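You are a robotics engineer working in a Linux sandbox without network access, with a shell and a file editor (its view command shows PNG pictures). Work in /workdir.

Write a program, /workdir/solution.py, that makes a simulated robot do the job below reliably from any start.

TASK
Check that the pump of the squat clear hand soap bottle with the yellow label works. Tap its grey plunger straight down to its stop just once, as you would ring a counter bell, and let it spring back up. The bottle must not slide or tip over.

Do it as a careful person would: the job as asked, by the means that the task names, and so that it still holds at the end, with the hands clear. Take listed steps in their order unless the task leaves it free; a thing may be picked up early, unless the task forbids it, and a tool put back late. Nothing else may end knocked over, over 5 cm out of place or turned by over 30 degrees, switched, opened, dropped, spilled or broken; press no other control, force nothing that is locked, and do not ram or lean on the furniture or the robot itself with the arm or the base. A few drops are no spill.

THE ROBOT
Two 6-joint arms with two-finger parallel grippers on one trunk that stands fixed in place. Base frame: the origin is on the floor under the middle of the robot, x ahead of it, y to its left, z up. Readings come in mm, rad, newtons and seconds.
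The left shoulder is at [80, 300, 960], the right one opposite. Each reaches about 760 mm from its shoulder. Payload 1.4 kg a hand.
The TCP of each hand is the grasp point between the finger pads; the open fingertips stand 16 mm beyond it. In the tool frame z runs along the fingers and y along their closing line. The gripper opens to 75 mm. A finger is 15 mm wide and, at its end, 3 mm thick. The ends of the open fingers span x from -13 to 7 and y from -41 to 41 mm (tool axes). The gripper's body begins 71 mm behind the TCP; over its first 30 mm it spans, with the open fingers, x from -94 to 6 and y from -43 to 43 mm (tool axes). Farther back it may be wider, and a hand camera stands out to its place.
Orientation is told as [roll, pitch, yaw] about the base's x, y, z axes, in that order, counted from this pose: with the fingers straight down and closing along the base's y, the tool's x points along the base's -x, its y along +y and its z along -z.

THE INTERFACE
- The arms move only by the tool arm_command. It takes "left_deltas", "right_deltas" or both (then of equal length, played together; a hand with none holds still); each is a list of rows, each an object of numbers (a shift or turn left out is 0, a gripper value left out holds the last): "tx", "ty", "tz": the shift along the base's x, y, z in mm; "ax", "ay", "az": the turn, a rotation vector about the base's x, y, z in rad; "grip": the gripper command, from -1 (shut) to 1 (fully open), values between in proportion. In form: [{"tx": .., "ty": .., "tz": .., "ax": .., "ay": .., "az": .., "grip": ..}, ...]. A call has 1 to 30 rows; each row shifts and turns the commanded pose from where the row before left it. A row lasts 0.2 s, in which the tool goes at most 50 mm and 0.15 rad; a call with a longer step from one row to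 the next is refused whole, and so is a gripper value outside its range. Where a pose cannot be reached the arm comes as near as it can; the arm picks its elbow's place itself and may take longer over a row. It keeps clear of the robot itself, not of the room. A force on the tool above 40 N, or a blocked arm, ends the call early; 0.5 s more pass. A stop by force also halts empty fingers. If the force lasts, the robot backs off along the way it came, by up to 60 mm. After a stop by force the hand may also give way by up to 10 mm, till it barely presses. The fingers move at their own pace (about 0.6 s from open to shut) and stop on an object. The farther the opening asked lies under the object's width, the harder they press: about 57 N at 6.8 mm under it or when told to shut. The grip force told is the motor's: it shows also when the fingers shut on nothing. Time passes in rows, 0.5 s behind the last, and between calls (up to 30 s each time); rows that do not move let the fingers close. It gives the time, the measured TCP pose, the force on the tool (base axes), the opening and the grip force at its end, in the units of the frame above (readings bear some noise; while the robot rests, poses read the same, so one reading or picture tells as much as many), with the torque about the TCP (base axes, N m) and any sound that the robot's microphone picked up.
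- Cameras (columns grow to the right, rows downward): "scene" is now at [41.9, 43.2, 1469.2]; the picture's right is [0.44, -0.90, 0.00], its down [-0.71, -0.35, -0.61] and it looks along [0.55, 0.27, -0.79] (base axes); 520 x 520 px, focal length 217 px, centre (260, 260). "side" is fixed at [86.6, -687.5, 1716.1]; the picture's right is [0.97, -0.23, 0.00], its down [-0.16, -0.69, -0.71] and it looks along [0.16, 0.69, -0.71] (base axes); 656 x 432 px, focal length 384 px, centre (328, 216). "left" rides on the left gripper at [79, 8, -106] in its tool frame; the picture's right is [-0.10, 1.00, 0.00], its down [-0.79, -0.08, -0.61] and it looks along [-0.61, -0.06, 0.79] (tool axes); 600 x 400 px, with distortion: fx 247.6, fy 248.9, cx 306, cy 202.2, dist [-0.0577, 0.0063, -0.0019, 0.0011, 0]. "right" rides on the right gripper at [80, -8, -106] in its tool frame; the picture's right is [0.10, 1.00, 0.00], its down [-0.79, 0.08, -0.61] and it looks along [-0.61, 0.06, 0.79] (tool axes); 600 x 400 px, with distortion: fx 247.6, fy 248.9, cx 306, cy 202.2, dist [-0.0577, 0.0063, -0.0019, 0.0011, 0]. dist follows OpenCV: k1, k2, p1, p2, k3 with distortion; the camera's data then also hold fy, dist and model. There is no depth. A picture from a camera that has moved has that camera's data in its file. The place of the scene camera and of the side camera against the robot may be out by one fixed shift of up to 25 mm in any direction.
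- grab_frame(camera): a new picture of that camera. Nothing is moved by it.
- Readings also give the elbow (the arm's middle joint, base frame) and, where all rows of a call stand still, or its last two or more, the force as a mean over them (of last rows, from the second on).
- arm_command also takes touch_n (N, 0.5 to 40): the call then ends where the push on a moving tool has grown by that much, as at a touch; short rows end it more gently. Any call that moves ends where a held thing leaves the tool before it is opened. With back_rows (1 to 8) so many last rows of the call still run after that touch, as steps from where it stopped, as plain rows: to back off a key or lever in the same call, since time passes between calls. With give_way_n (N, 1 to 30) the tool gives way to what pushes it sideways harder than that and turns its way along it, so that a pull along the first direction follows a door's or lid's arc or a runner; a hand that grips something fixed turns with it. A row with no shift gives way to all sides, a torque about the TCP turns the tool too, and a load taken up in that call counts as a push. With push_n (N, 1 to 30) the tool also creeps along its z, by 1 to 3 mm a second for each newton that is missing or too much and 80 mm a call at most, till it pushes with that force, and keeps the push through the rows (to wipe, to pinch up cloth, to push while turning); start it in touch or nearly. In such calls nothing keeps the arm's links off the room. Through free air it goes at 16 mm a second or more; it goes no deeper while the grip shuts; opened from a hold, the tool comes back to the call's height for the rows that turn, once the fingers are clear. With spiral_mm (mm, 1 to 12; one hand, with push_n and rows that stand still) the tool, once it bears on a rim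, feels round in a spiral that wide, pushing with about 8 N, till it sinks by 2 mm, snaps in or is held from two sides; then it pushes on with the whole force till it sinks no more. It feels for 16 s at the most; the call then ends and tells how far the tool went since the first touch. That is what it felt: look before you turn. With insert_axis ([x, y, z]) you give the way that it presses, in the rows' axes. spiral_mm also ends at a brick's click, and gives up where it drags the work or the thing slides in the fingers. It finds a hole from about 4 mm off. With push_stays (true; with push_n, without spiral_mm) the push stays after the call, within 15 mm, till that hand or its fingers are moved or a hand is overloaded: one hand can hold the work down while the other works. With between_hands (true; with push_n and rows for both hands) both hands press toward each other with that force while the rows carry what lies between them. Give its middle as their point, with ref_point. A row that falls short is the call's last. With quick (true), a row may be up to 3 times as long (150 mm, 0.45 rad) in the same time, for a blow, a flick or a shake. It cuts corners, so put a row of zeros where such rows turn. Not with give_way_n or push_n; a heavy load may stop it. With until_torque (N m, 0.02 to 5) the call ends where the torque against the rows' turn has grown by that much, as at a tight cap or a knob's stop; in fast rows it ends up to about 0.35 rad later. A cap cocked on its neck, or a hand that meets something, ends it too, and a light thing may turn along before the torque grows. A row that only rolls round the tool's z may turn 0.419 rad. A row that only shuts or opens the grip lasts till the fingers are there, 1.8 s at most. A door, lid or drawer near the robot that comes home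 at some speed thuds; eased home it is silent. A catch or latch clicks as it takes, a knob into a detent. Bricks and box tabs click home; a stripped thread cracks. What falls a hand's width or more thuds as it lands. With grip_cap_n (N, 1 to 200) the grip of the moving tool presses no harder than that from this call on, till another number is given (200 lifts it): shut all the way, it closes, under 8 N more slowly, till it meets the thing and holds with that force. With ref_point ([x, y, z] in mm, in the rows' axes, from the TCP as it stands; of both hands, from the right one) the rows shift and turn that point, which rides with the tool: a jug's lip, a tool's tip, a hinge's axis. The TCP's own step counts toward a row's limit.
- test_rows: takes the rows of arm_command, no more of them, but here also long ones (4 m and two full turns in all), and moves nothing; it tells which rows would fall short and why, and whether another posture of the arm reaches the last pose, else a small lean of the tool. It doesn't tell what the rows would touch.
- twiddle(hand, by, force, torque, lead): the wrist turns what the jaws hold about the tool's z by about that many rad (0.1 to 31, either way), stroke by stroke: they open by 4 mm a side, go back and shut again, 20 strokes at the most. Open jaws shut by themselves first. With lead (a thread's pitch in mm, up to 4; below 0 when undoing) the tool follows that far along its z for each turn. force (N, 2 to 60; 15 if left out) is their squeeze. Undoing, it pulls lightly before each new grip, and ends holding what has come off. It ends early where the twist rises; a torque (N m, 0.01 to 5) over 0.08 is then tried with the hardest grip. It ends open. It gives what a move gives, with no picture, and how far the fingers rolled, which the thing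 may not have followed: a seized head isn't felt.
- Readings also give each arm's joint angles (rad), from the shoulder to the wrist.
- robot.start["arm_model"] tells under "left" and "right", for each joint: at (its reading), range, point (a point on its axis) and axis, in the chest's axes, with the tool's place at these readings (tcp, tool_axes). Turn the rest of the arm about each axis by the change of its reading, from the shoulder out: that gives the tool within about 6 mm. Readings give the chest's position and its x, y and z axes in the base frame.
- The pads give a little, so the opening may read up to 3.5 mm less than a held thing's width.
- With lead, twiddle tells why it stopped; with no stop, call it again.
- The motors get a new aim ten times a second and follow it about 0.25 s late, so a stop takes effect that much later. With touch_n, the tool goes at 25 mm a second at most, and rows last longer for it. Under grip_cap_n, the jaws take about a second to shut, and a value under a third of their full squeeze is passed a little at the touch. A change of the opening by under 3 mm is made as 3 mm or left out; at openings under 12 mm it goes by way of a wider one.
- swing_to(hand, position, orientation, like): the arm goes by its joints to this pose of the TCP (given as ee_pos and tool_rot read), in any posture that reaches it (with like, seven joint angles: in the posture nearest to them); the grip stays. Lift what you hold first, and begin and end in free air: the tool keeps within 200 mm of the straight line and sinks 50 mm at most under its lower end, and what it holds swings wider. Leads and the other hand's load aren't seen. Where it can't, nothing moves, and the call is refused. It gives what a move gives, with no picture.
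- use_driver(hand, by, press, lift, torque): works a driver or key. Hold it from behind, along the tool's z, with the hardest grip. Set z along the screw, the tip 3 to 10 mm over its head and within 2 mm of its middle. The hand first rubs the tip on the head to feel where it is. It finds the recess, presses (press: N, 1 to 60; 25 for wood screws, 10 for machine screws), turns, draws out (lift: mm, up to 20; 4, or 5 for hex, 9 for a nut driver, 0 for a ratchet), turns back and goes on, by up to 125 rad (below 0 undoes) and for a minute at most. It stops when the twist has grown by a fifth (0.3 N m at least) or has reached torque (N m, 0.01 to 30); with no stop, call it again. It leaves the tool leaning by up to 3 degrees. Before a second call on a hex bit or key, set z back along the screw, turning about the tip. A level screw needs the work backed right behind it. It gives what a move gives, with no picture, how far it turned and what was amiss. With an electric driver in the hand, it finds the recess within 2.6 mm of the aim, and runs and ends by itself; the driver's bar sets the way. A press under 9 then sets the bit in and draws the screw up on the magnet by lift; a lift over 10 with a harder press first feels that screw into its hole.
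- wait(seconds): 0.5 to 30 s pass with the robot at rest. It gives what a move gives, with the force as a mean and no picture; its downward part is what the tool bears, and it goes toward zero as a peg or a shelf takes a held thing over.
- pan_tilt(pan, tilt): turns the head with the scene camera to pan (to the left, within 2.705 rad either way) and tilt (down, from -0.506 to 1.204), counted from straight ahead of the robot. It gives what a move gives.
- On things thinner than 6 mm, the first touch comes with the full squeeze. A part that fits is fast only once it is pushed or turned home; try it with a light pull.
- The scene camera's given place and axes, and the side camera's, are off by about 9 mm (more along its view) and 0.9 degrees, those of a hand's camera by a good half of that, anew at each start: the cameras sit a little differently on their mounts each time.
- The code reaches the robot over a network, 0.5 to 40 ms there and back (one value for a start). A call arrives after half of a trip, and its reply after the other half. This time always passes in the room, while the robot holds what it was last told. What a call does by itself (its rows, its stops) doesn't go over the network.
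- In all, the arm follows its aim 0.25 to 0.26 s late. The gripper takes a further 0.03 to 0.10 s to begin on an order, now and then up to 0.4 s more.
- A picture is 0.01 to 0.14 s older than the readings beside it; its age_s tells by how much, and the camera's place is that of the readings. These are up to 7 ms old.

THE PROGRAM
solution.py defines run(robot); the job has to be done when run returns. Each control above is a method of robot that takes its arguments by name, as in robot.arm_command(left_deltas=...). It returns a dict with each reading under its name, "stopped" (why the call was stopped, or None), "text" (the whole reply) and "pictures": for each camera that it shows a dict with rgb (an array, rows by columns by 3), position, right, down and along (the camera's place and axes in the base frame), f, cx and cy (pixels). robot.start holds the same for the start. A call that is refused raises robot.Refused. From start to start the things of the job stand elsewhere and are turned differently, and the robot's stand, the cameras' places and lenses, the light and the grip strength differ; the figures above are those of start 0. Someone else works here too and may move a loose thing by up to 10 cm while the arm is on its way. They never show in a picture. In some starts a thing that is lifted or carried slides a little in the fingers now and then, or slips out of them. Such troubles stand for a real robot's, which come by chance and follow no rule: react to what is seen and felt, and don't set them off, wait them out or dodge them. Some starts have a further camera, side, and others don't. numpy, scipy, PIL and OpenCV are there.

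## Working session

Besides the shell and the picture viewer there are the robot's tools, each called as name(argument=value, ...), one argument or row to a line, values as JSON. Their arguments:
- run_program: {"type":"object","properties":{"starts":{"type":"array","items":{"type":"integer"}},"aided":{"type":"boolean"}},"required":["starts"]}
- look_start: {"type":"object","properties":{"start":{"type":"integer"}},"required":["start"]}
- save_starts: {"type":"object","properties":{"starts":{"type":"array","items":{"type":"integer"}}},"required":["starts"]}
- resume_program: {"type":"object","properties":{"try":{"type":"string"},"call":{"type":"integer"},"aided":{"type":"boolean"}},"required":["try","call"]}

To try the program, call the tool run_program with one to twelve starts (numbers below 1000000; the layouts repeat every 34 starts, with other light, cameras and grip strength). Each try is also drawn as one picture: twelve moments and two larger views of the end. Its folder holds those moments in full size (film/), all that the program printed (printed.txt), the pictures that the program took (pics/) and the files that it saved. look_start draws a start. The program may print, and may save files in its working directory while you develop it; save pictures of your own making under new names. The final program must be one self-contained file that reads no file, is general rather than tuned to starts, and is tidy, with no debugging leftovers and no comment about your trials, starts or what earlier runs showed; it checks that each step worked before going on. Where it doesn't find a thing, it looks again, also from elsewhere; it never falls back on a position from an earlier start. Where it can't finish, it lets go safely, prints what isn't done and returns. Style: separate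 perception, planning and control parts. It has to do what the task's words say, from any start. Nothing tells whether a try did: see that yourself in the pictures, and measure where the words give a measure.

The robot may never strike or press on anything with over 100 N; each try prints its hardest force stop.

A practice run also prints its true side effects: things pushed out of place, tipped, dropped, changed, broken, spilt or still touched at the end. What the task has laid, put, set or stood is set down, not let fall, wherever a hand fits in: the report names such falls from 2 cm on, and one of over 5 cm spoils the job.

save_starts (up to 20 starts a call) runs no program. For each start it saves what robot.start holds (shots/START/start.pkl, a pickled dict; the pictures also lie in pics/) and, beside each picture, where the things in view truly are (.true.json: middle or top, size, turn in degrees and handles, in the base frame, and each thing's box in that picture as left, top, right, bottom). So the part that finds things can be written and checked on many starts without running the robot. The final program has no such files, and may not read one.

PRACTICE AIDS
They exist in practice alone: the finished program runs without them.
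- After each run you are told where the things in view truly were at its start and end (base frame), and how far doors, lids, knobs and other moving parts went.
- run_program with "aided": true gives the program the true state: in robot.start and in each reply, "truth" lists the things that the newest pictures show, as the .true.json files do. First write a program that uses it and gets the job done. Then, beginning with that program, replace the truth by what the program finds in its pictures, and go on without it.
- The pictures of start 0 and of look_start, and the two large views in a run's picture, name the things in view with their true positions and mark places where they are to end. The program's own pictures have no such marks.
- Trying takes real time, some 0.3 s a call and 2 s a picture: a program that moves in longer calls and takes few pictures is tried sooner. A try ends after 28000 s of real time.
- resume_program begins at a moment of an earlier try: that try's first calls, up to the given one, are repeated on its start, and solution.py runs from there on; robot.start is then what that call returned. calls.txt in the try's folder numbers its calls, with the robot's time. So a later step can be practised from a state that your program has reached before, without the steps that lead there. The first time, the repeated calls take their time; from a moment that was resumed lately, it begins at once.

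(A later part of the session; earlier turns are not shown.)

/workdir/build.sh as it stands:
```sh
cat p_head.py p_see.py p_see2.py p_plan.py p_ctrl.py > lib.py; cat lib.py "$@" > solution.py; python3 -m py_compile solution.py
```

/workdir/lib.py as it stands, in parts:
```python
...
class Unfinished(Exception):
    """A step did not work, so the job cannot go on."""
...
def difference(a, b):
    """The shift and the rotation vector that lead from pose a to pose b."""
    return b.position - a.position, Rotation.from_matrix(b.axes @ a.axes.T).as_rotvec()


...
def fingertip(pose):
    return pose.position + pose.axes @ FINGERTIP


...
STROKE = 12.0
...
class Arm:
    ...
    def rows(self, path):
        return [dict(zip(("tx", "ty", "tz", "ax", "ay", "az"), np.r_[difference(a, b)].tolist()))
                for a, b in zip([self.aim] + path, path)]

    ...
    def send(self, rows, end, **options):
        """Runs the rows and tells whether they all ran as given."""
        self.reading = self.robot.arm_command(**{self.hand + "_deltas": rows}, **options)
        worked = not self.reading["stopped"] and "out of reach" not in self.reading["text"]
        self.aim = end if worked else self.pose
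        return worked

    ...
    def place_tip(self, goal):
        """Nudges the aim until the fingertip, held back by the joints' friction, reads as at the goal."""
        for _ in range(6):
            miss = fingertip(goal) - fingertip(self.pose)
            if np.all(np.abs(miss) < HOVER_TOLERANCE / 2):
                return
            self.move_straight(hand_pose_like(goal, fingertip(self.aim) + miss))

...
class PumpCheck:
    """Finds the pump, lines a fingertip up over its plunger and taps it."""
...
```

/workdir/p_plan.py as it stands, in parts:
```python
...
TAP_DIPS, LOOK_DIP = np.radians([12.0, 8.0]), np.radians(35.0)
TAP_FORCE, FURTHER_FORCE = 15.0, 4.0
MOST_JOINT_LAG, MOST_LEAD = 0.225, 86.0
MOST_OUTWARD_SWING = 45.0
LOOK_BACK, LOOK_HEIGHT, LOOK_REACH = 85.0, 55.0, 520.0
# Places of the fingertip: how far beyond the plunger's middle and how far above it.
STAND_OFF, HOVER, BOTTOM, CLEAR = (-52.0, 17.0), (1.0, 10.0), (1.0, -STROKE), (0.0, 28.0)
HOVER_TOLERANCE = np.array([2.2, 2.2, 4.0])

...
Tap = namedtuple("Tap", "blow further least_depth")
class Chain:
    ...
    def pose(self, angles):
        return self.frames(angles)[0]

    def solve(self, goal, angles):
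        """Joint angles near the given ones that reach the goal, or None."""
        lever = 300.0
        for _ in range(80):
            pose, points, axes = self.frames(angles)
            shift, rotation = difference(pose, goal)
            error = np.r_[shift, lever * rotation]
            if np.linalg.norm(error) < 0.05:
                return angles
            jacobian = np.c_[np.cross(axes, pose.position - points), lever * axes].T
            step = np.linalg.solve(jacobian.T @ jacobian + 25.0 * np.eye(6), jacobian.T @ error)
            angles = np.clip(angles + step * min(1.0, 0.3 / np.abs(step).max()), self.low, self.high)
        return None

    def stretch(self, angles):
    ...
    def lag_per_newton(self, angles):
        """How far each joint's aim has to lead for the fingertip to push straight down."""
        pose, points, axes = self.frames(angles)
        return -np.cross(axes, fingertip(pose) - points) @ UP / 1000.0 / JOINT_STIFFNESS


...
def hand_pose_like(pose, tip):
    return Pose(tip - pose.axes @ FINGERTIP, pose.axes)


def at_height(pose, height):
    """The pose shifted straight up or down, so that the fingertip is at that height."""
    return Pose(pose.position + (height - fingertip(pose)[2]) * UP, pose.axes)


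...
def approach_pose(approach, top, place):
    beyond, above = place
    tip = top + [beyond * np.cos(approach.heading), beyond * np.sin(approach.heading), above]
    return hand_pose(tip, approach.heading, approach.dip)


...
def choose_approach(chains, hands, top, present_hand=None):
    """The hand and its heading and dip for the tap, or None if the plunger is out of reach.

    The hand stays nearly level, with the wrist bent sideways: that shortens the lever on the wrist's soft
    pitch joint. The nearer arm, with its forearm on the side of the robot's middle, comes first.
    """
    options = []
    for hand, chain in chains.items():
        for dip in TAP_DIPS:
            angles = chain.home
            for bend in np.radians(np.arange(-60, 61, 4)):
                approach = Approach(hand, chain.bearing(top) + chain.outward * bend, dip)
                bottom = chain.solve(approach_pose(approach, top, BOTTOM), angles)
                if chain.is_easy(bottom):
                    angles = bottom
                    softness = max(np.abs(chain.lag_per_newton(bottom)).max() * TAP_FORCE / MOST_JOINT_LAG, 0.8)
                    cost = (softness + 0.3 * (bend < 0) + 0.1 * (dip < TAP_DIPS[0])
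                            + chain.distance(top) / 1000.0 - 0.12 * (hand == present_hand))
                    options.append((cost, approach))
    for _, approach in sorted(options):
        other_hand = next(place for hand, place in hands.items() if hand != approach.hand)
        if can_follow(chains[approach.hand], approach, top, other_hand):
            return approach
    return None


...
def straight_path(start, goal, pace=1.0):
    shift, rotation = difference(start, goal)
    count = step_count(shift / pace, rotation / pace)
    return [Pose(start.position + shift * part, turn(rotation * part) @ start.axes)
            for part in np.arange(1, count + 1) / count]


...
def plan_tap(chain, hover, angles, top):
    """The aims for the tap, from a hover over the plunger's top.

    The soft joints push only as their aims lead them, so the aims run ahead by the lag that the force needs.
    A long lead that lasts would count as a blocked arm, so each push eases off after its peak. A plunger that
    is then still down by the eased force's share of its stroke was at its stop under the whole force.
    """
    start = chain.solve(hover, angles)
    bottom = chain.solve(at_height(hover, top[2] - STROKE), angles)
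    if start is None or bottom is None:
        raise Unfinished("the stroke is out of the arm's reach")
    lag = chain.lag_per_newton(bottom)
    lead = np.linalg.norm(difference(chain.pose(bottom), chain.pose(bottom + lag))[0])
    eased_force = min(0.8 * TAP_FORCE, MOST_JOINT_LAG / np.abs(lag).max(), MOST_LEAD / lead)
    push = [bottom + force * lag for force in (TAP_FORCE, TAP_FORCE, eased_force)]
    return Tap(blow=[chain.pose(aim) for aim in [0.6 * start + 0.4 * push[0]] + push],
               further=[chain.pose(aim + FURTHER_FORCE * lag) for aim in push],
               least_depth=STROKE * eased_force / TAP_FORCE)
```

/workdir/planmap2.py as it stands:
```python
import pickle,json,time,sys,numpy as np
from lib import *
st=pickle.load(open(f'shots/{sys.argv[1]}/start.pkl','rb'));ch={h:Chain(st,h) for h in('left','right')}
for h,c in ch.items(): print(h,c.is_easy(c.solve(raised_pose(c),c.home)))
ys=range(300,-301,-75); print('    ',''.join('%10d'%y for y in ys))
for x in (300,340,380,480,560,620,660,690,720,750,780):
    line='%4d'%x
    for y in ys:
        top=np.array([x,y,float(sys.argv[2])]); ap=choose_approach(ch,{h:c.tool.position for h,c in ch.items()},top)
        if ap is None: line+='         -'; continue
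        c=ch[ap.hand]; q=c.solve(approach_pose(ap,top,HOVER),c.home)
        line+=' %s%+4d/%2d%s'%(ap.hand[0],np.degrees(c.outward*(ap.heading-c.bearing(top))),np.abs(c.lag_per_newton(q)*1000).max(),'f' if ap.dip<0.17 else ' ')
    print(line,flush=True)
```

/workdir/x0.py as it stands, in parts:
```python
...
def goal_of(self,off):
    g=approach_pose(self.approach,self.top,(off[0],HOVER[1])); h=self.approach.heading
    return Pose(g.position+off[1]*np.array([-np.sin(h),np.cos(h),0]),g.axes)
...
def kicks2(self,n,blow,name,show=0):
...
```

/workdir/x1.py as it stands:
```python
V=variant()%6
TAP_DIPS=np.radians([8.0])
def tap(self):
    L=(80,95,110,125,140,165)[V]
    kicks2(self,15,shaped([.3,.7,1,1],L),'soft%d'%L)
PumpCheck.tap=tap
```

```bash
cd /workdir && python3 - <<'EOF'
s=open('p_plan.py').read()
s=s.replace("""TAP_FORCE, FURTHER_FORCE = 15.0, 4.0
MOST_JOINT_LAG, MOST_LEAD = 0.225, 86.0
""","""TAP_FORCE, FURTHER_FORCE = 15.0, 4.0
MOST_JOINT_LAG, MOST_PEAK_LEAD = 0.225, 138.0
""")
s=s.replace("0.1 * (dip < TAP_DIPS[0])","0.03 * (dip < TAP_DIPS[0])")
a=s.index("    The soft joints push only as their aims lead them")
s=s[:a]+'''    The soft joints push only as their aims lead them, so the aims run ahead by the lag that the force needs;
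    a far-stretched arm gets less, lest it jolt the bottle. A long lead that lasts would count as a blocked arm,
    so each push eases off after its peak. A plunger that is then still down by the eased force's share of its
    stroke was at its stop under the whole force.
    """
    start = chain.solve(hover, angles)
    bottom = chain.solve(at_height(hover, top[2] - STROKE), angles)
    if start is None or bottom is None:
        raise Unfinished("the stroke is out of the arm's reach")
    lag = chain.lag_per_newton(bottom)
    lead = np.linalg.norm(difference(chain.pose(bottom), chain.pose(bottom + lag))[0])
    lasting_lead = np.interp(lead, (11.0, 14.0), (86.0, 70.0))
    peak_force = min(TAP_FORCE, MOST_PEAK_LEAD / lead)
    eased_force = min(0.8 * peak_force, MOST_JOINT_LAG / np.abs(lag).max(), lasting_lead / lead)
    push = [bottom + force * lag for force in (peak_force, peak_force, eased_force)]
    run_up = [start + part * (push[0] - start) for part in (0.3, 0.7)]
    return Tap(blow=[chain.pose(aim) for aim in run_up + push],
               further=[chain.pose(aim + FURTHER_FORCE * lag) for aim in push],
               least_depth=STROKE * eased_force / peak_force)
'''
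open('p_plan.py','w').write(s)
open('x1.py','w').write('''
MOST_LEAD=86
def nudge_test(self,height,tol,gain,band,n=25):
    a=self.arm; N=[]; low=[]; end=[]
    for i in range(n):
        e=approach_pose(self.approach,self.top,(-85,55))
        a.send(a.rows(straight_path(a.aim,e)),e)
        e=approach_pose(self.approach,self.top,STAND_OFF)
        a.send(a.rows(straight_path(a.aim,e)),e)
        g=approach_pose(self.approach,self.top,(1,height)); gaps=[]; k=0; ok=False
        for rnd in range(4):
            for _ in range(6):
                miss=fingertip(g)-fingertip(a.pose)
                if np.all(np.abs(miss)<tol/2): break
                if band and abs(miss[2])<tol[2]/2: miss[2]=0
                miss[2]*=gain
                e=hand_pose_like(g,fingertip(a.aim)+miss); a.send(a.rows(straight_path(a.aim,e)),e); k+=1
                gaps.append(fingertip(a.pose)[2]-self.top[2])
            if np.all(np.abs(fingertip(g)-fingertip(a.pose))<tol): break
        N.append(k); low.append(min(gaps)); end.append(gaps[-1])
    print('h%d tol%d gain%.1f band%d'%(height,tol[2],gain,band),'nudges',np.percentile(N,[0,50,90,100]),'low',np.percentile(low,[0,10,50]),'end',np.percentile(end,[0,50,100]))
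def tap(self):
    nudge_test(self,10,np.array([2.2,2.2,4]),1,0)
    nudge_test(self,13,np.array([2.2,2.2,7]),1,0)
    nudge_test(self,13,np.array([2.2,2.2,7]),0.6,0)
    raise Unfinished('end')
PumpCheck.tap=tap
''')
EOF
sh build.sh x0.py x1.py
```

```text
(no output)
```

run_program(
  starts=[21,25,31,68],
  aided=true,
)

```text
start 21: the program ran to its end; ended at 385 s after 438 calls; force stops 0; side effects: none; picture: runs/059_start21/film.png
truly, at the start (base frame, mm): grey hand soap pump middle [678.0, 60.0, 1074.0], slid to -0.0 (shut 0.0, open 12.0); hand soap bottle middle [679.0, 62.0, 980.0], turned -13.0 degrees; odds drawer middle [507.0, 174.0, 748.0], slid to 0.0 (shut 0.0, open 400.0); utensil drawer middle [507.0, -373.0, 748.0], slid to 0.0 (shut 0.0, open 400.0)
truly, at the end (base frame, mm): grey hand soap pump middle [678.0, 60.0, 1074.0], slid to -0.0 (shut 0.0, open 12.0); hand soap bottle middle [679.0, 62.0, 980.0], turned -13.0 degrees; utensil drawer middle [507.0, -373.0, 748.0], slid to 0.0 (shut 0.0, open 400.0)
truly, parts that move: grey hand soap pump slides from 0 (shut) to 12 (open) mm: -0 at the start, -0 to -0 on the way, -0 at the end; odds drawer slides from 0 (shut) to 400 (open) mm: 0 at the start, 0 to 0 on the way, 0 at the end; utensil drawer slides from 0 (shut) to 400 (open) mm: 0 at the start, 0 to 0 on the way, 0 at the end
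h10 tol4 gain1.0 band0 nudges [ 1.   2.   8.6 11. ] low [2.  2.8 6.3] end [ 8.2  9.6 13.8]
h13 tol7 gain1.0 band0 nudges [1.  2.  4.6 6. ] low [ 6.1  8.6 11.1] end [ 6.1 12.3 16.1]
h13 tol7 gain0.6 band0 nudges [1. 3. 6. 8.] low [ 1.9  2.8 12.3] end [ 6.8 13.2 17.7]
Not done: end

start 25: the program ran to its end; ended at 448 s after 530 calls; force stops 0; side effects: none; picture: runs/059_start25/film.png
truly, at the start (base frame, mm): grey hand soap pump middle [683.0, 15.0, 1074.0], slid to -0.0 (shut 0.0, open 12.0); hand soap bottle middle [683.0, 18.0, 980.0], turned 5.0 degrees; utensil drawer middle [557.0, -323.0, 748.0], slid to 0.0 (shut 0.0, open 400.0); odds drawer middle [557.0, 224.0, 748.0], slid to 0.0 (shut 0.0, open 400.0)
truly, at the end (base frame, mm): grey hand soap pump middle [683.0, 15.0, 1074.0], slid to -0.0 (shut 0.0, open 12.0); hand soap bottle middle [683.0, 18.0, 980.0], turned 5.0 degrees; utensil drawer middle [557.0, -323.0, 748.0], slid to 0.0 (shut 0.0, open 400.0)
truly, parts that move: grey hand soap pump slides from 0 (shut) to 12 (open) mm: -0 at the start, -0 to 0.3 on the way, -0 at the end; utensil drawer slides from 0 (shut) to 400 (open) mm: 0 at the start, 0 to 0 on the way, 0 at the end; odds drawer slides from 0 (shut) to 400 (open) mm: 0 at the start, 0 to 0 on the way, 0 at the end
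h10 tol4 gain1.0 band0 nudges [ 1.   5.  10.6 12. ] low [1.7 1.9 2.5] end [ 7.8  9.5 12.9]
h13 tol7 gain1.0 band0 nudges [ 1.   2.   6.6 10. ] low [ 1.7  2.2 10.6] end [ 8.2 13.7 16.9]
h13 tol7 gain0.6 band0 nudges [ 2.  5.  6. 12.] low [1.9 2.2 4.7] end [10.  13.  18.6]
Not done: end

start 31: the program ran to its end; ended at 341 s after 376 calls; force stops 0; side effects: none; picture: runs/059_start31/film.png
truly, at the start (base frame, mm): grey hand soap pump middle [671.0, -38.0, 1074.0], slid to -0.0 (shut 0.0, open 12.0); hand soap bottle middle [673.0, -39.0, 980.0], turned -111.0 degrees; utensil drawer middle [557.0, -373.0, 748.0], slid to 0.0 (shut 0.0, open 400.0); odds drawer middle [557.0, 174.0, 748.0], slid to 0.0 (shut 0.0, open 400.0)
truly, at the end (base frame, mm): grey hand soap pump middle [671.0, -38.0, 1074.0], slid to -0.0 (shut 0.0, open 12.0); hand soap bottle middle [673.0, -39.0, 980.0], turned -111.0 degrees; odds drawer middle [557.0, 174.0, 748.0], slid to 0.0 (shut 0.0, open 400.0)
truly, parts that move: grey hand soap pump slides from 0 (shut) to 12 (open) mm: -0 at the start, -0 to -0 on the way, -0 at the end; utensil drawer slides from 0 (shut) to 400 (open) mm: 0 at the start, 0 to 0 on the way, 0 at the end; odds drawer slides from 0 (shut) to 400 (open) mm: 0 at the start, 0 to 0 on the way, 0 at the end
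h10 tol4 gain1.0 band0 nudges [ 1.   2.   4.2 11. ] low [2.  4.3 6.8] end [ 8.3  9.7 11.5]
h13 tol7 gain1.0 band0 nudges [2.  2.  4.8 9. ] low [3.1 5.3 8.9] end [ 9.9 13.5 18. ]
h13 tol7 gain0.6 band0 nudges [1.  1.  5.6 9. ] low [ 2.5  6.4 12.5] end [10.8 13.1 16.3]
Not done: end

start 68: the program ran to its end; ended at 402 s after 460 calls; force stops 0; side effects: none; picture: runs/059_start68/film.png
truly, at the start (base frame, mm): grey hand soap pump middle [380.0, 193.0, 1074.0], slid to -0.0 (shut 0.0, open 12.0); hand soap bottle middle [378.0, 192.0, 980.0], turned 113.0 degrees; odds drawer middle [507.0, 174.0, 748.0], slid to 0.0 (shut 0.0, open 400.0); utensil drawer middle [507.0, -373.0, 748.0], slid to 0.0 (shut 0.0, open 400.0)
truly, at the end (base frame, mm): grey hand soap pump middle [380.0, 193.0, 1074.0], slid to -0.0 (shut 0.0, open 12.0); hand soap bottle middle [378.0, 192.0, 980.0], turned 113.0 degrees; odds drawer middle [507.0, 174.0, 748.0], slid to 0.0 (shut 0.0, open 400.0)
truly, parts that move: grey hand soap pump slides from 0 (shut) to 12 (open) mm: -0 at the start, -0 to 0.9 on the way, -0 at the end; odds drawer slides from 0 (shut) to 400 (open) mm: 0 at the start, 0 to 0 on the way, 0 at the end; utensil drawer slides from 0 (shut) to 400 (open) mm: 0 at the start, 0 to 0 on the way, 0 at the end
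h10 tol4 gain1.0 band0 nudges [1.  4.  6.6 7. ] low [2.8 3.5 5. ] end [ 8. 10. 12.]
h13 tol7 gain1.0 band0 nudges [1. 3. 4. 6.] low [4.6 6.4 8.7] end [ 9.5 12.4 16.2]
h13 tol7 gain0.6 band0 nudges [1. 4. 6. 6.] low [ 5.8  7.9 11.2] end [ 7.9 11.9 16.3]
Not done: end
```

```bash
cd /workdir && sed -i 's/(-52.0, 17.0), (1.0, 10.0), (1.0, -STROKE), (0.0, 28.0)/(-52.0, 18.0), (1.0, 18.0), (1.0, -STROKE), (0.0, 28.0)/; s/HOVER_TOLERANCE = np.array(\[2.2, 2.2, 4.0\])/HOVER_TOLERANCE = np.array([2.2, 2.2, 9.0])/' p_plan.py && grep -n "^STAND_OFF\|^HOVER_T" p_plan.py && python3 - <<'EOF'
s=open('/workdir/x1.py').read()
s=s[:s.index('def tap(self)')]+'''
GAP=18; TOL=HOVER_TOLERANCE
def tap(self):
    nudge_test(self,18,HOVER_TOLERANCE,1,0)
    self.arm.place_tip(goal_of(self,(1,0)))
    kicks2(self,100,real_blow,'new')
PumpCheck.tap=tap
'''
open('/workdir/x1.py','w').write(s)
EOF
sh build.sh x0.py x1.py
```

```text
11:STAND_OFF, HOVER, BOTTOM, CLEAR = (-52.0, 18.0), (1.0, 18.0), (1.0, -STROKE), (0.0, 28.0)
12:HOVER_TOLERANCE = np.array([2.2, 2.2, 9.0])
```

run_program(
  starts=[21,25,31,59,6,15,68,42,53,19],
  aided=true,
)

```text
start 21: the program ran to its end; ended at 467 s after 459 calls; force stops 0; side effects: spilled 28 ml or g; something was spilt; picture: runs/060_start21/film.png
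truly, at the start (base frame, mm): grey hand soap pump middle [678.0, 60.0, 1074.0], slid to -0.0 (shut 0.0, open 12.0); hand soap bottle middle [679.0, 62.0, 980.0], turned -13.0 degrees; odds drawer middle [507.0, 174.0, 748.0], slid to 0.0 (shut 0.0, open 400.0); utensil drawer middle [507.0, -373.0, 748.0], slid to 0.0 (shut 0.0, open 400.0)
truly, at the end (base frame, mm): grey hand soap pump middle [678.0, 59.0, 1074.0], slid to -0.0 (shut 0.0, open 12.0); hand soap bottle middle [679.0, 61.0, 980.0], turned -12.0 degrees; utensil drawer middle [507.0, -373.0, 748.0], slid to 0.0 (shut 0.0, open 400.0)
truly, parts that move: grey hand soap pump slides from 0 (shut) to 12 (open) mm: -0 at the start, -0 to 11 on the way, -0 at the end; odds drawer slides from 0 (shut) to 400 (open) mm: 0 at the start, 0 to 0 on the way, 0 at the end; utensil drawer slides from 0 (shut) to 400 (open) mm: 0 at the start, 0 to 0 on the way, 0 at the end
h18 tol9 gain1.0 band0 nudges [1. 2. 6. 6.] low [ 7.7  9.6 14.9] end [14.7 17.4 26.9]
new l r662 dip8 bend31 str0.947 n100 stops0 held [ 7.9  8.5  9.4 11. ] nudges [21 51 23  5] d [ -1.3   0.4 -33.9] [1.9 1.8 5.4] 
Not done: end

start 25: the program ran to its end; ended at 332 s after 342 calls; force stops 0; side effects: spilled 28 ml or g; something was spilt; picture: runs/060_start25/film.png
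truly, at the start (base frame, mm): grey hand soap pump middle [683.0, 15.0, 1074.0], slid to -0.0 (shut 0.0, open 12.0); hand soap bottle middle [683.0, 18.0, 980.0], turned 5.0 degrees; utensil drawer middle [557.0, -323.0, 748.0], slid to 0.0 (shut 0.0, open 400.0); odds drawer middle [557.0, 224.0, 748.0], slid to 0.0 (shut 0.0, open 400.0)
truly, at the end (base frame, mm): grey hand soap pump middle [686.0, 15.0, 1074.0], slid to -0.0 (shut 0.0, open 12.0); hand soap bottle middle [685.0, 17.0, 980.0], turned 6.0 degrees; utensil drawer middle [557.0, -323.0, 748.0], slid to 0.0 (shut 0.0, open 400.0)
truly, parts that move: grey hand soap pump slides from 0 (shut) to 12 (open) mm: -0 at the start, -0 to 10.2 on the way, -0 at the end; utensil drawer slides from 0 (shut) to 400 (open) mm: 0 at the start, 0 to 0 on the way, 0 at the end; odds drawer slides from 0 (shut) to 400 (open) mm: 0 at the start, 0 to 0 on the way, 0 at the end
h18 tol9 gain1.0 band0 nudges [1. 3. 6. 8.] low [2.7 3.5 7.1] end [13.6 19.1 26.7]
new l r690 dip8 bend28 str0.981 n54 stops0 held [ 7.5  8.3  8.9 10.2] nudges [29  3 15  2  2  1  0  1] d [  1.8  -1.8 -30.6] [0.8 1.2 4.7]  EXC the stroke is out of the arm's reach
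Not done: end

start 31: the program ran to its end; ended at 499 s after 492 calls; force stops 0; side effects: spilled 28 ml or g; something was spilt; picture: runs/060_start31/film.png
truly, at the start (base frame, mm): grey hand soap pump middle [671.0, -38.0, 1074.0], slid to -0.0 (shut 0.0, open 12.0); hand soap bottle middle [673.0, -39.0, 980.0], turned -111.0 degrees; utensil drawer middle [557.0, -373.0, 748.0], slid to 0.0 (shut 0.0, open 400.0); odds drawer middle [557.0, 174.0, 748.0], slid to 0.0 (shut 0.0, open 400.0)
truly, at the end (base frame, mm): grey hand soap pump middle [670.0, -38.0, 1074.0], slid to -0.0 (shut 0.0, open 12.0); hand soap bottle middle [672.0, -39.0, 980.0], turned -112.0 degrees; odds drawer middle [557.0, 174.0, 748.0], slid to 0.0 (shut 0.0, open 400.0)
truly, parts that move: grey hand soap pump slides from 0 (shut) to 12 (open) mm: -0 at the start, -0 to 11.4 on the way, -0 at the end; utensil drawer slides from 0 (shut) to 400 (open) mm: 0 at the start, 0 to 0 on the way, 0 at the end; odds drawer slides from 0 (shut) to 400 (open) mm: 0 at the start, 0 to 0 on the way, 0 at the end
h18 tol9 gain1.0 band0 nudges [ 1.  2.  6. 12.] low [ 2.6  6.4 11.8] end [13.9 19.8 22.8]
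new r r664 dip8 bend31 str0.961 n100 stops0 held [ 8.3  8.7  9.4 11.4] nudges [41 15 30  6  4  2  2] d [ -0.3   0.  -34. ] [1.4 1.2 4.7] 
Not done: end

start 59: the program ran to its end; ended at 527 s after 544 calls; force stops 0; side effects: spilled 28 ml or g; something was spilt; picture: runs/060_start59/film.png
truly, at the start (base frame, mm): grey hand soap pump middle [683.0, 15.0, 1074.0], slid to -0.0 (shut 0.0, open 12.0); hand soap bottle middle [683.0, 18.0, 980.0], turned 5.0 degrees; utensil drawer middle [557.0, -323.0, 748.0], slid to 0.0 (shut 0.0, open 400.0); odds drawer middle [557.0, 224.0, 748.0], slid to 0.0 (shut 0.0, open 400.0)
truly, at the end (base frame, mm): grey hand soap pump middle [685.0, 14.0, 1074.0], slid to -0.0 (shut 0.0, open 12.0); hand soap bottle middle [684.0, 17.0, 980.0], turned 5.0 degrees; utensil drawer middle [557.0, -323.0, 748.0], slid to 0.0 (shut 0.0, open 400.0)
truly, parts that move: grey hand soap pump slides from 0 (shut) to 12 (open) mm: -0 at the start, -0 to 11.2 on the way, -0 at the end; utensil drawer slides from 0 (shut) to 400 (open) mm: 0 at the start, 0 to 0 on the way, 0 at the end; odds drawer slides from 0 (shut) to 400 (open) mm: 0 at the start, 0 to 0 on the way, 0 at the end
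h18 tol9 gain1.0 band0 nudges [1. 5. 6. 8.] low [3.4 3.7 7.1] end [13.8 18.3 26.4]
new l r691 dip8 bend26 str0.975 n100 stops6 held [ 6.7  7.6  8.6 11.2] nudges [22 47 21  2  2  2  2  0  1  0  1] d [  0.2  -0.1 -29.6] [1.3 2.1 4.7] 
Not done: end

start 6: the program ran to its end; ended at 457 s after 448 calls; force stops 0; side effects: spilled 28 ml or g; something was spilt; picture: runs/060_start6/film.png
truly, at the start (base frame, mm): grey hand soap pump middle [643.0, 19.0, 1074.0], slid to -0.0 (shut 0.0, open 12.0); hand soap bottle middle [645.0, 20.0, 980.0], turned -76.0 degrees; odds drawer middle [507.0, 174.0, 748.0], slid to 0.0 (shut 0.0, open 400.0); utensil drawer middle [507.0, -373.0, 748.0], slid to 0.0 (shut 0.0, open 400.0)
truly, at the end (base frame, mm): grey hand soap pump middle [644.0, 20.0, 1074.0], slid to -0.0 (shut 0.0, open 12.0); hand soap bottle middle [646.0, 21.0, 980.0], turned -74.0 degrees; utensil drawer middle [507.0, -373.0, 748.0], slid to 0.0 (shut 0.0, open 400.0)
truly, parts that move: grey hand soap pump slides from 0 (shut) to 12 (open) mm: -0 at the start, -0 to 11.7 on the way, -0 at the end; odds drawer slides from 0 (shut) to 400 (open) mm: 0 at the start, 0 to 0 on the way, 0 at the end; utensil drawer slides from 0 (shut) to 400 (open) mm: 0 at the start, 0 to 0 on the way, 0 at the end
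h18 tol9 gain1.0 band0 nudges [1. 2. 2. 2.] low [10.7 11.7 13.1] end [13.6 17.  19.6]
new l r652 dip8 bend40 str0.957 n100 stops0 held [ 9.   9.9 10.6 11.7] nudges [17 38 45] d [ -0.5  -0.2 -30.4] [1.1 0.9 5. ] 
Not done: end

start 15: the program ran to its end; ended at 487 s after 493 calls; force stops 0; side effects: spilled 28 ml or g; something was spilt; picture: runs/060_start15/film.png
truly, at the start (base frame, mm): grey hand soap pump middle [621.0, 92.0, 1074.0], slid to -0.0 (shut 0.0, open 12.0); hand soap bottle middle [621.0, 90.0, 980.0], turned -171.0 degrees; odds drawer middle [507.0, 174.0, 748.0], slid to 0.0 (shut 0.0, open 400.0); utensil drawer middle [507.0, -373.0, 748.0], slid to 0.0 (shut 0.0, open 400.0)
truly, at the end (base frame, mm): grey hand soap pump middle [627.0, 93.0, 1074.0], slid to -0.0 (shut 0.0, open 12.0); hand soap bottle middle [627.0, 91.0, 980.0], turned -164.0 degrees; utensil drawer middle [507.0, -373.0, 748.0], slid to 0.0 (shut 0.0, open 400.0)
truly, parts that move: grey hand soap pump slides from 0 (shut) to 12 (open) mm: -0 at the start, -0 to 12 on the way, -0 at the end; odds drawer slides from 0 (shut) to 400 (open) mm: 0 at the start, 0 to 0 on the way, 0 at the end; utensil drawer slides from 0 (shut) to 400 (open) mm: 0 at the start, 0 to 0 on the way, 0 at the end
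h18 tol9 gain1.0 band0 nudges [2.  2.  3.6 6. ] low [12.5 14.4 17. ] end [14.1 17.8 22.8]
new l r600 dip8 bend52 str0.943 n100 stops0 held [11.9 12.  12.  12. ] nudges [12 33 52  3] d [ -1.   -2.  -32.3] [1.1 1.  4.8] 
Not done: end

start 68: the program ran to its end; ended at 480 s after 469 calls; force stops 0; side effects: spilled 28 ml or g; something was spilt; picture: runs/060_start68/film.png
truly, at the start (base frame, mm): grey hand soap pump middle [380.0, 193.0, 1074.0], slid to -0.0 (shut 0.0, open 12.0); hand soap bottle middle [378.0, 192.0, 980.0], turned 113.0 degrees; odds drawer middle [507.0, 174.0, 748.0], slid to 0.0 (shut 0.0, open 400.0); utensil drawer middle [507.0, -373.0, 748.0], slid to 0.0 (shut 0.0, open 400.0)
truly, at the end (base frame, mm): grey hand soap pump middle [380.0, 194.0, 1074.0], slid to -0.0 (shut 0.0, open 12.0); hand soap bottle middle [378.0, 193.0, 980.0], turned 113.0 degrees; odds drawer middle [507.0, 174.0, 748.0], slid to 0.0 (shut 0.0, open 400.0)
truly, parts that move: grey hand soap pump slides from 0 (shut) to 12 (open) mm: -0 at the start, -0 to 12 on the way, -0 at the end; odds drawer slides from 0 (shut) to 400 (open) mm: 0 at the start, 0 to 0 on the way, 0 at the end; utensil drawer slides from 0 (shut) to 400 (open) mm: 0 at the start, 0 to 0 on the way, 0 at the end
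h18 tol9 gain1.0 band0 nudges [2.  3.  4.6 6. ] low [ 6.9  9.6 15. ] end [14.  18.6 22.3]
new r r582 dip12 bend-56 str0.974 n100 stops0 held [ 9.7 10.3 11.9 12. ] nudges [19 54 24  2  0  0  0  1] d [ -1.6  -2.8 -35.2] [1.7 2.6 4.8] 
Not done: end

start 42: the program ran to its end; ended at 444 s after 425 calls; force stops 0; side effects: spilled 28 ml or g; something was spilt; picture: runs/060_start42/film.png
truly, at the start (base frame, mm): grey hand soap pump middle [464.0, -98.0, 1074.0], slid to -0.0 (shut 0.0, open 12.0); hand soap bottle middle [465.0, -96.0, 980.0], turned -16.0 degrees; odds drawer middle [507.0, 174.0, 748.0], slid to 0.0 (shut 0.0, open 400.0); utensil drawer middle [507.0, -373.0, 748.0], slid to 0.0 (shut 0.0, open 400.0)
truly, at the end (base frame, mm): grey hand soap pump middle [471.0, -97.0, 1074.0], slid to -0.0 (shut 0.0, open 12.0); hand soap bottle middle [472.0, -95.0, 980.0], turned -23.0 degrees; odds drawer middle [507.0, 174.0, 748.0], slid to 0.0 (shut 0.0, open 400.0)
truly, parts that move: grey hand soap pump slides from 0 (shut) to 12 (open) mm: -0 at the start, -0 to 12 on the way, -0 at the end; odds drawer slides from 0 (shut) to 400 (open) mm: 0 at the start, 0 to 0 on the way, 0 at the end; utensil drawer slides from 0 (shut) to 400 (open) mm: 0 at the start, 0 to 0 on the way, 0 at the end
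h18 tol9 gain1.0 band0 nudges [1.  2.  2.6 6. ] low [12.8 13.6 15.8] end [13.6 17.3 21.1]
new r r463 dip12 bend51 str0.774 n100 stops0 held [12. 12. 12. 12.] nudges [19 54 27] d [ -1.3  -1.7 -36.1] [0.9 1.2 2.6] 
Not done: end

start 53: the program ran to its end; ended at 451 s after 430 calls; force stops 0; side effects: spilled 28 ml or g; something was spilt; picture: runs/060_start53/film.png
truly, at the start (base frame, mm): grey hand soap pump middle [526.0, 13.0, 1074.0], slid to -0.0 (shut 0.0, open 12.0); hand soap bottle middle [526.0, 15.0, 980.0], turned -8.0 degrees; odds drawer middle [507.0, 174.0, 748.0], slid to 0.0 (shut 0.0, open 400.0); utensil drawer middle [507.0, -373.0, 748.0], slid to 0.0 (shut 0.0, open 400.0)
truly, at the end (base frame, mm): grey hand soap pump middle [526.0, 13.0, 1074.0], slid to -0.0 (shut 0.0, open 12.0); hand soap bottle middle [526.0, 15.0, 980.0], turned -6.0 degrees; utensil drawer middle [507.0, -373.0, 748.0], slid to 0.0 (shut 0.0, open 400.0)
truly, parts that move: grey hand soap pump slides from 0 (shut) to 12 (open) mm: -0 at the start, -0 to 12 on the way, -0 at the end; odds drawer slides from 0 (shut) to 400 (open) mm: 0 at the start, 0 to 0 on the way, 0 at the end; utensil drawer slides from 0 (shut) to 400 (open) mm: 0 at the start, 0 to 0 on the way, 0 at the end
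h18 tol9 gain1.0 band0 nudges [1. 2. 3. 3.] low [14.9 15.9 18.5] end [15.  18.9 22.4]
new l r552 dip12 bend55 str0.925 n100 stops0 held [12. 12. 12. 12.] nudges [28 35 34  3] d [ -2.5  -3.2 -33.3] [0.8 1.2 4.5] 
Not done: end

start 19: the program ran to its end; ended at 475 s after 472 calls; force stops 0; side effects: spilled 28 ml or g; something was spilt; picture: runs/060_start19/film.png
truly, at the start (base frame, mm): grey hand soap pump middle [526.0, 13.0, 1074.0], slid to -0.0 (shut 0.0, open 12.0); hand soap bottle middle [526.0, 15.0, 980.0], turned -8.0 degrees; odds drawer middle [507.0, 174.0, 748.0], slid to 0.0 (shut 0.0, open 400.0); utensil drawer middle [507.0, -373.0, 748.0], slid to 0.0 (shut 0.0, open 400.0)
truly, at the end (base frame, mm): grey hand soap pump middle [526.0, 13.0, 1074.0], slid to -0.0 (shut 0.0, open 12.0); hand soap bottle middle [527.0, 16.0, 980.0], turned -6.0 degrees; utensil drawer middle [507.0, -373.0, 748.0], slid to 0.0 (shut 0.0, open 400.0)
truly, parts that move: grey hand soap pump slides from 0 (shut) to 12 (open) mm: -0 at the start, -0 to 12 on the way, -0 at the end; odds drawer slides from 0 (shut) to 400 (open) mm: 0 at the start, 0 to 0 on the way, 0 at the end; utensil drawer slides from 0 (shut) to 400 (open) mm: 0 at the start, 0 to 0 on the way, 0 at the end
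h18 tol9 gain1.0 band0 nudges [1.  3.  4.6 6. ] low [10.6 13.4 17.8] end [13.6 18.8 22.2]
new l r551 dip12 bend55 str0.923 n100 stops0 held [12. 12. 12. 12.] nudges [ 3 74 18  5] d [ -3.6   0.2 -34.8] [1.1 1.8 4. ] 
Not done: end
```

```bash
cd /workdir && python3 - <<'EOF'
s=open('p_plan.py').read()
s=s.replace('''            if np.linalg.norm(error) < 0.05:
                return angles
''','''            if np.linalg.norm(error) < 0.05:
                break
''').replace('''self.low, self.high)
        return None
''','''self.low, self.high)
        return angles if np.linalg.norm(error) < ARM_MODEL_DOUBT else None
''').replace("MOST_OUTWARD_SWING = 45.0\n","ARM_MODEL_DOUBT, MOST_OUTWARD_SWING = 6.0, 45.0\n")
s=s.replace('''    The hand stays nearly level, with the wrist bent sideways: that shortens the lever on the wrist's soft
    pitch joint. The nearer arm, with its forearm on the side of the robot's middle, comes first.
''','''    The fingers dip just enough for only their tip to bear, and the wrist is bent sideways: that shortens the
    lever on the wrist's soft pitch joint. The nearer arm, with its forearm on the side of the robot's middle,
    comes first.
''')
open('p_plan.py','w').write(s)
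EOF
sh build.sh && (python3 planmap2.py 0 1072 > /tmp/pm1.txt & python3 planmap2.py 0 1097 > /tmp/pm2.txt; wait; cat /tmp/pm1.txt /tmp/pm2.txt); sh build.sh hook.py
```

```text
left True
right True
            300       225       150        75         0       -75      -150      -225      -300
 300 l  -8/22  r -56/11  r +56/10  r +52/10  r -44/12  r -40/12  l +56/10  l +56/11  l +44/16f
 340 l  +0/24  r -52/13  r +52/12  r +52/11  l -48/11  l +52/11  l +56/10  l +52/13  r  +0/24 
 380 l  +4/23  r -52/13f r -56/10  r +52/11  r +48/12  l +52/11  l +56/10  l +52/13f r  +4/23 
 480 l +48/12  l +48/12  l +52/10  l +52/11  l +56/10  r +52/11  r +52/10  r +48/12  r +48/12 
 560 l +52/11  l +56/10  l +56/10  l +56/10  l +56/11  r +56/10  r +56/10  r +56/10  r +52/11 
 620 l +56/11  l +56/11  l +56/11  l +56/12f r +48/15f r +56/12f r +56/11  r +56/11  r +56/11 
 660 l +56/12f l +56/12f l +52/13f l +44/16f r +36/19f r +44/16f r +52/13f r +56/12f r +56/12f
 690 l +48/15f l +48/15f l +44/16f l +36/19f l +24/22f r +36/19f r +44/16f r +48/15f r +48/15f
 720 l +40/17f l +36/19f l +32/20f l +24/22f         - r +24/22f r +32/20f r +36/19f r +40/17f
 750 l +28/21f l +24/22f l +16/23f         -         -         - r +16/23f r +24/22f r +28/21f
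 780 l  +0/24f         -         -         -         -         -         -         - r  +0/24f
left True
right True
            300       225       150        75         0       -75      -150      -225      -300
 300 l  +0/24  r -52/12  r +56/10  r +52/10  r -44/12  r -40/12  l +56/10  l +52/12  r  +0/24 
 340 l  +0/24  r -52/13f r +52/12  r +52/11  r +48/11  l +52/11  l +56/10  l +52/13f r  +0/24 
 380 l  +4/23  l  +0/24  r -56/10  r +52/11  r +48/12  l +52/11  l +56/10  l +48/15f r  +4/23 
 480 l +48/12  l +48/12  l +52/10  l +52/11  l +56/10  r +52/11  r +52/10  r +48/12  r +48/12 
 560 l +52/11  l +56/10  l +56/10  l +56/10  r +52/12  r +56/10  r +56/10  r +56/10  r +52/11 
 620 l +56/11  l +56/11  l +52/12  l +52/13f r +44/16f r +52/13f r +52/12  r +56/11  r +56/11 
 660 l +52/13f l +52/13f l +48/15f l +40/17f l +28/21f r +40/17f r +48/15f r +52/13f r +52/13f
 690 l +44/16f l +44/16f l +40/17f l +32/20f l +12/24f r +32/20f r +40/17f r +44/16f r +44/16f
 720 l +36/19f l +32/20f l +28/21f l +16/23f         - r +16/23f r +28/21f r +32/20f r +36/19f
 750 l +20/22f l +16/23f l  +3/24f         -         -         - r  +3/24f r +16/23f r +20/22f
 780         -         -         -         -         -         -         -         -         -
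```

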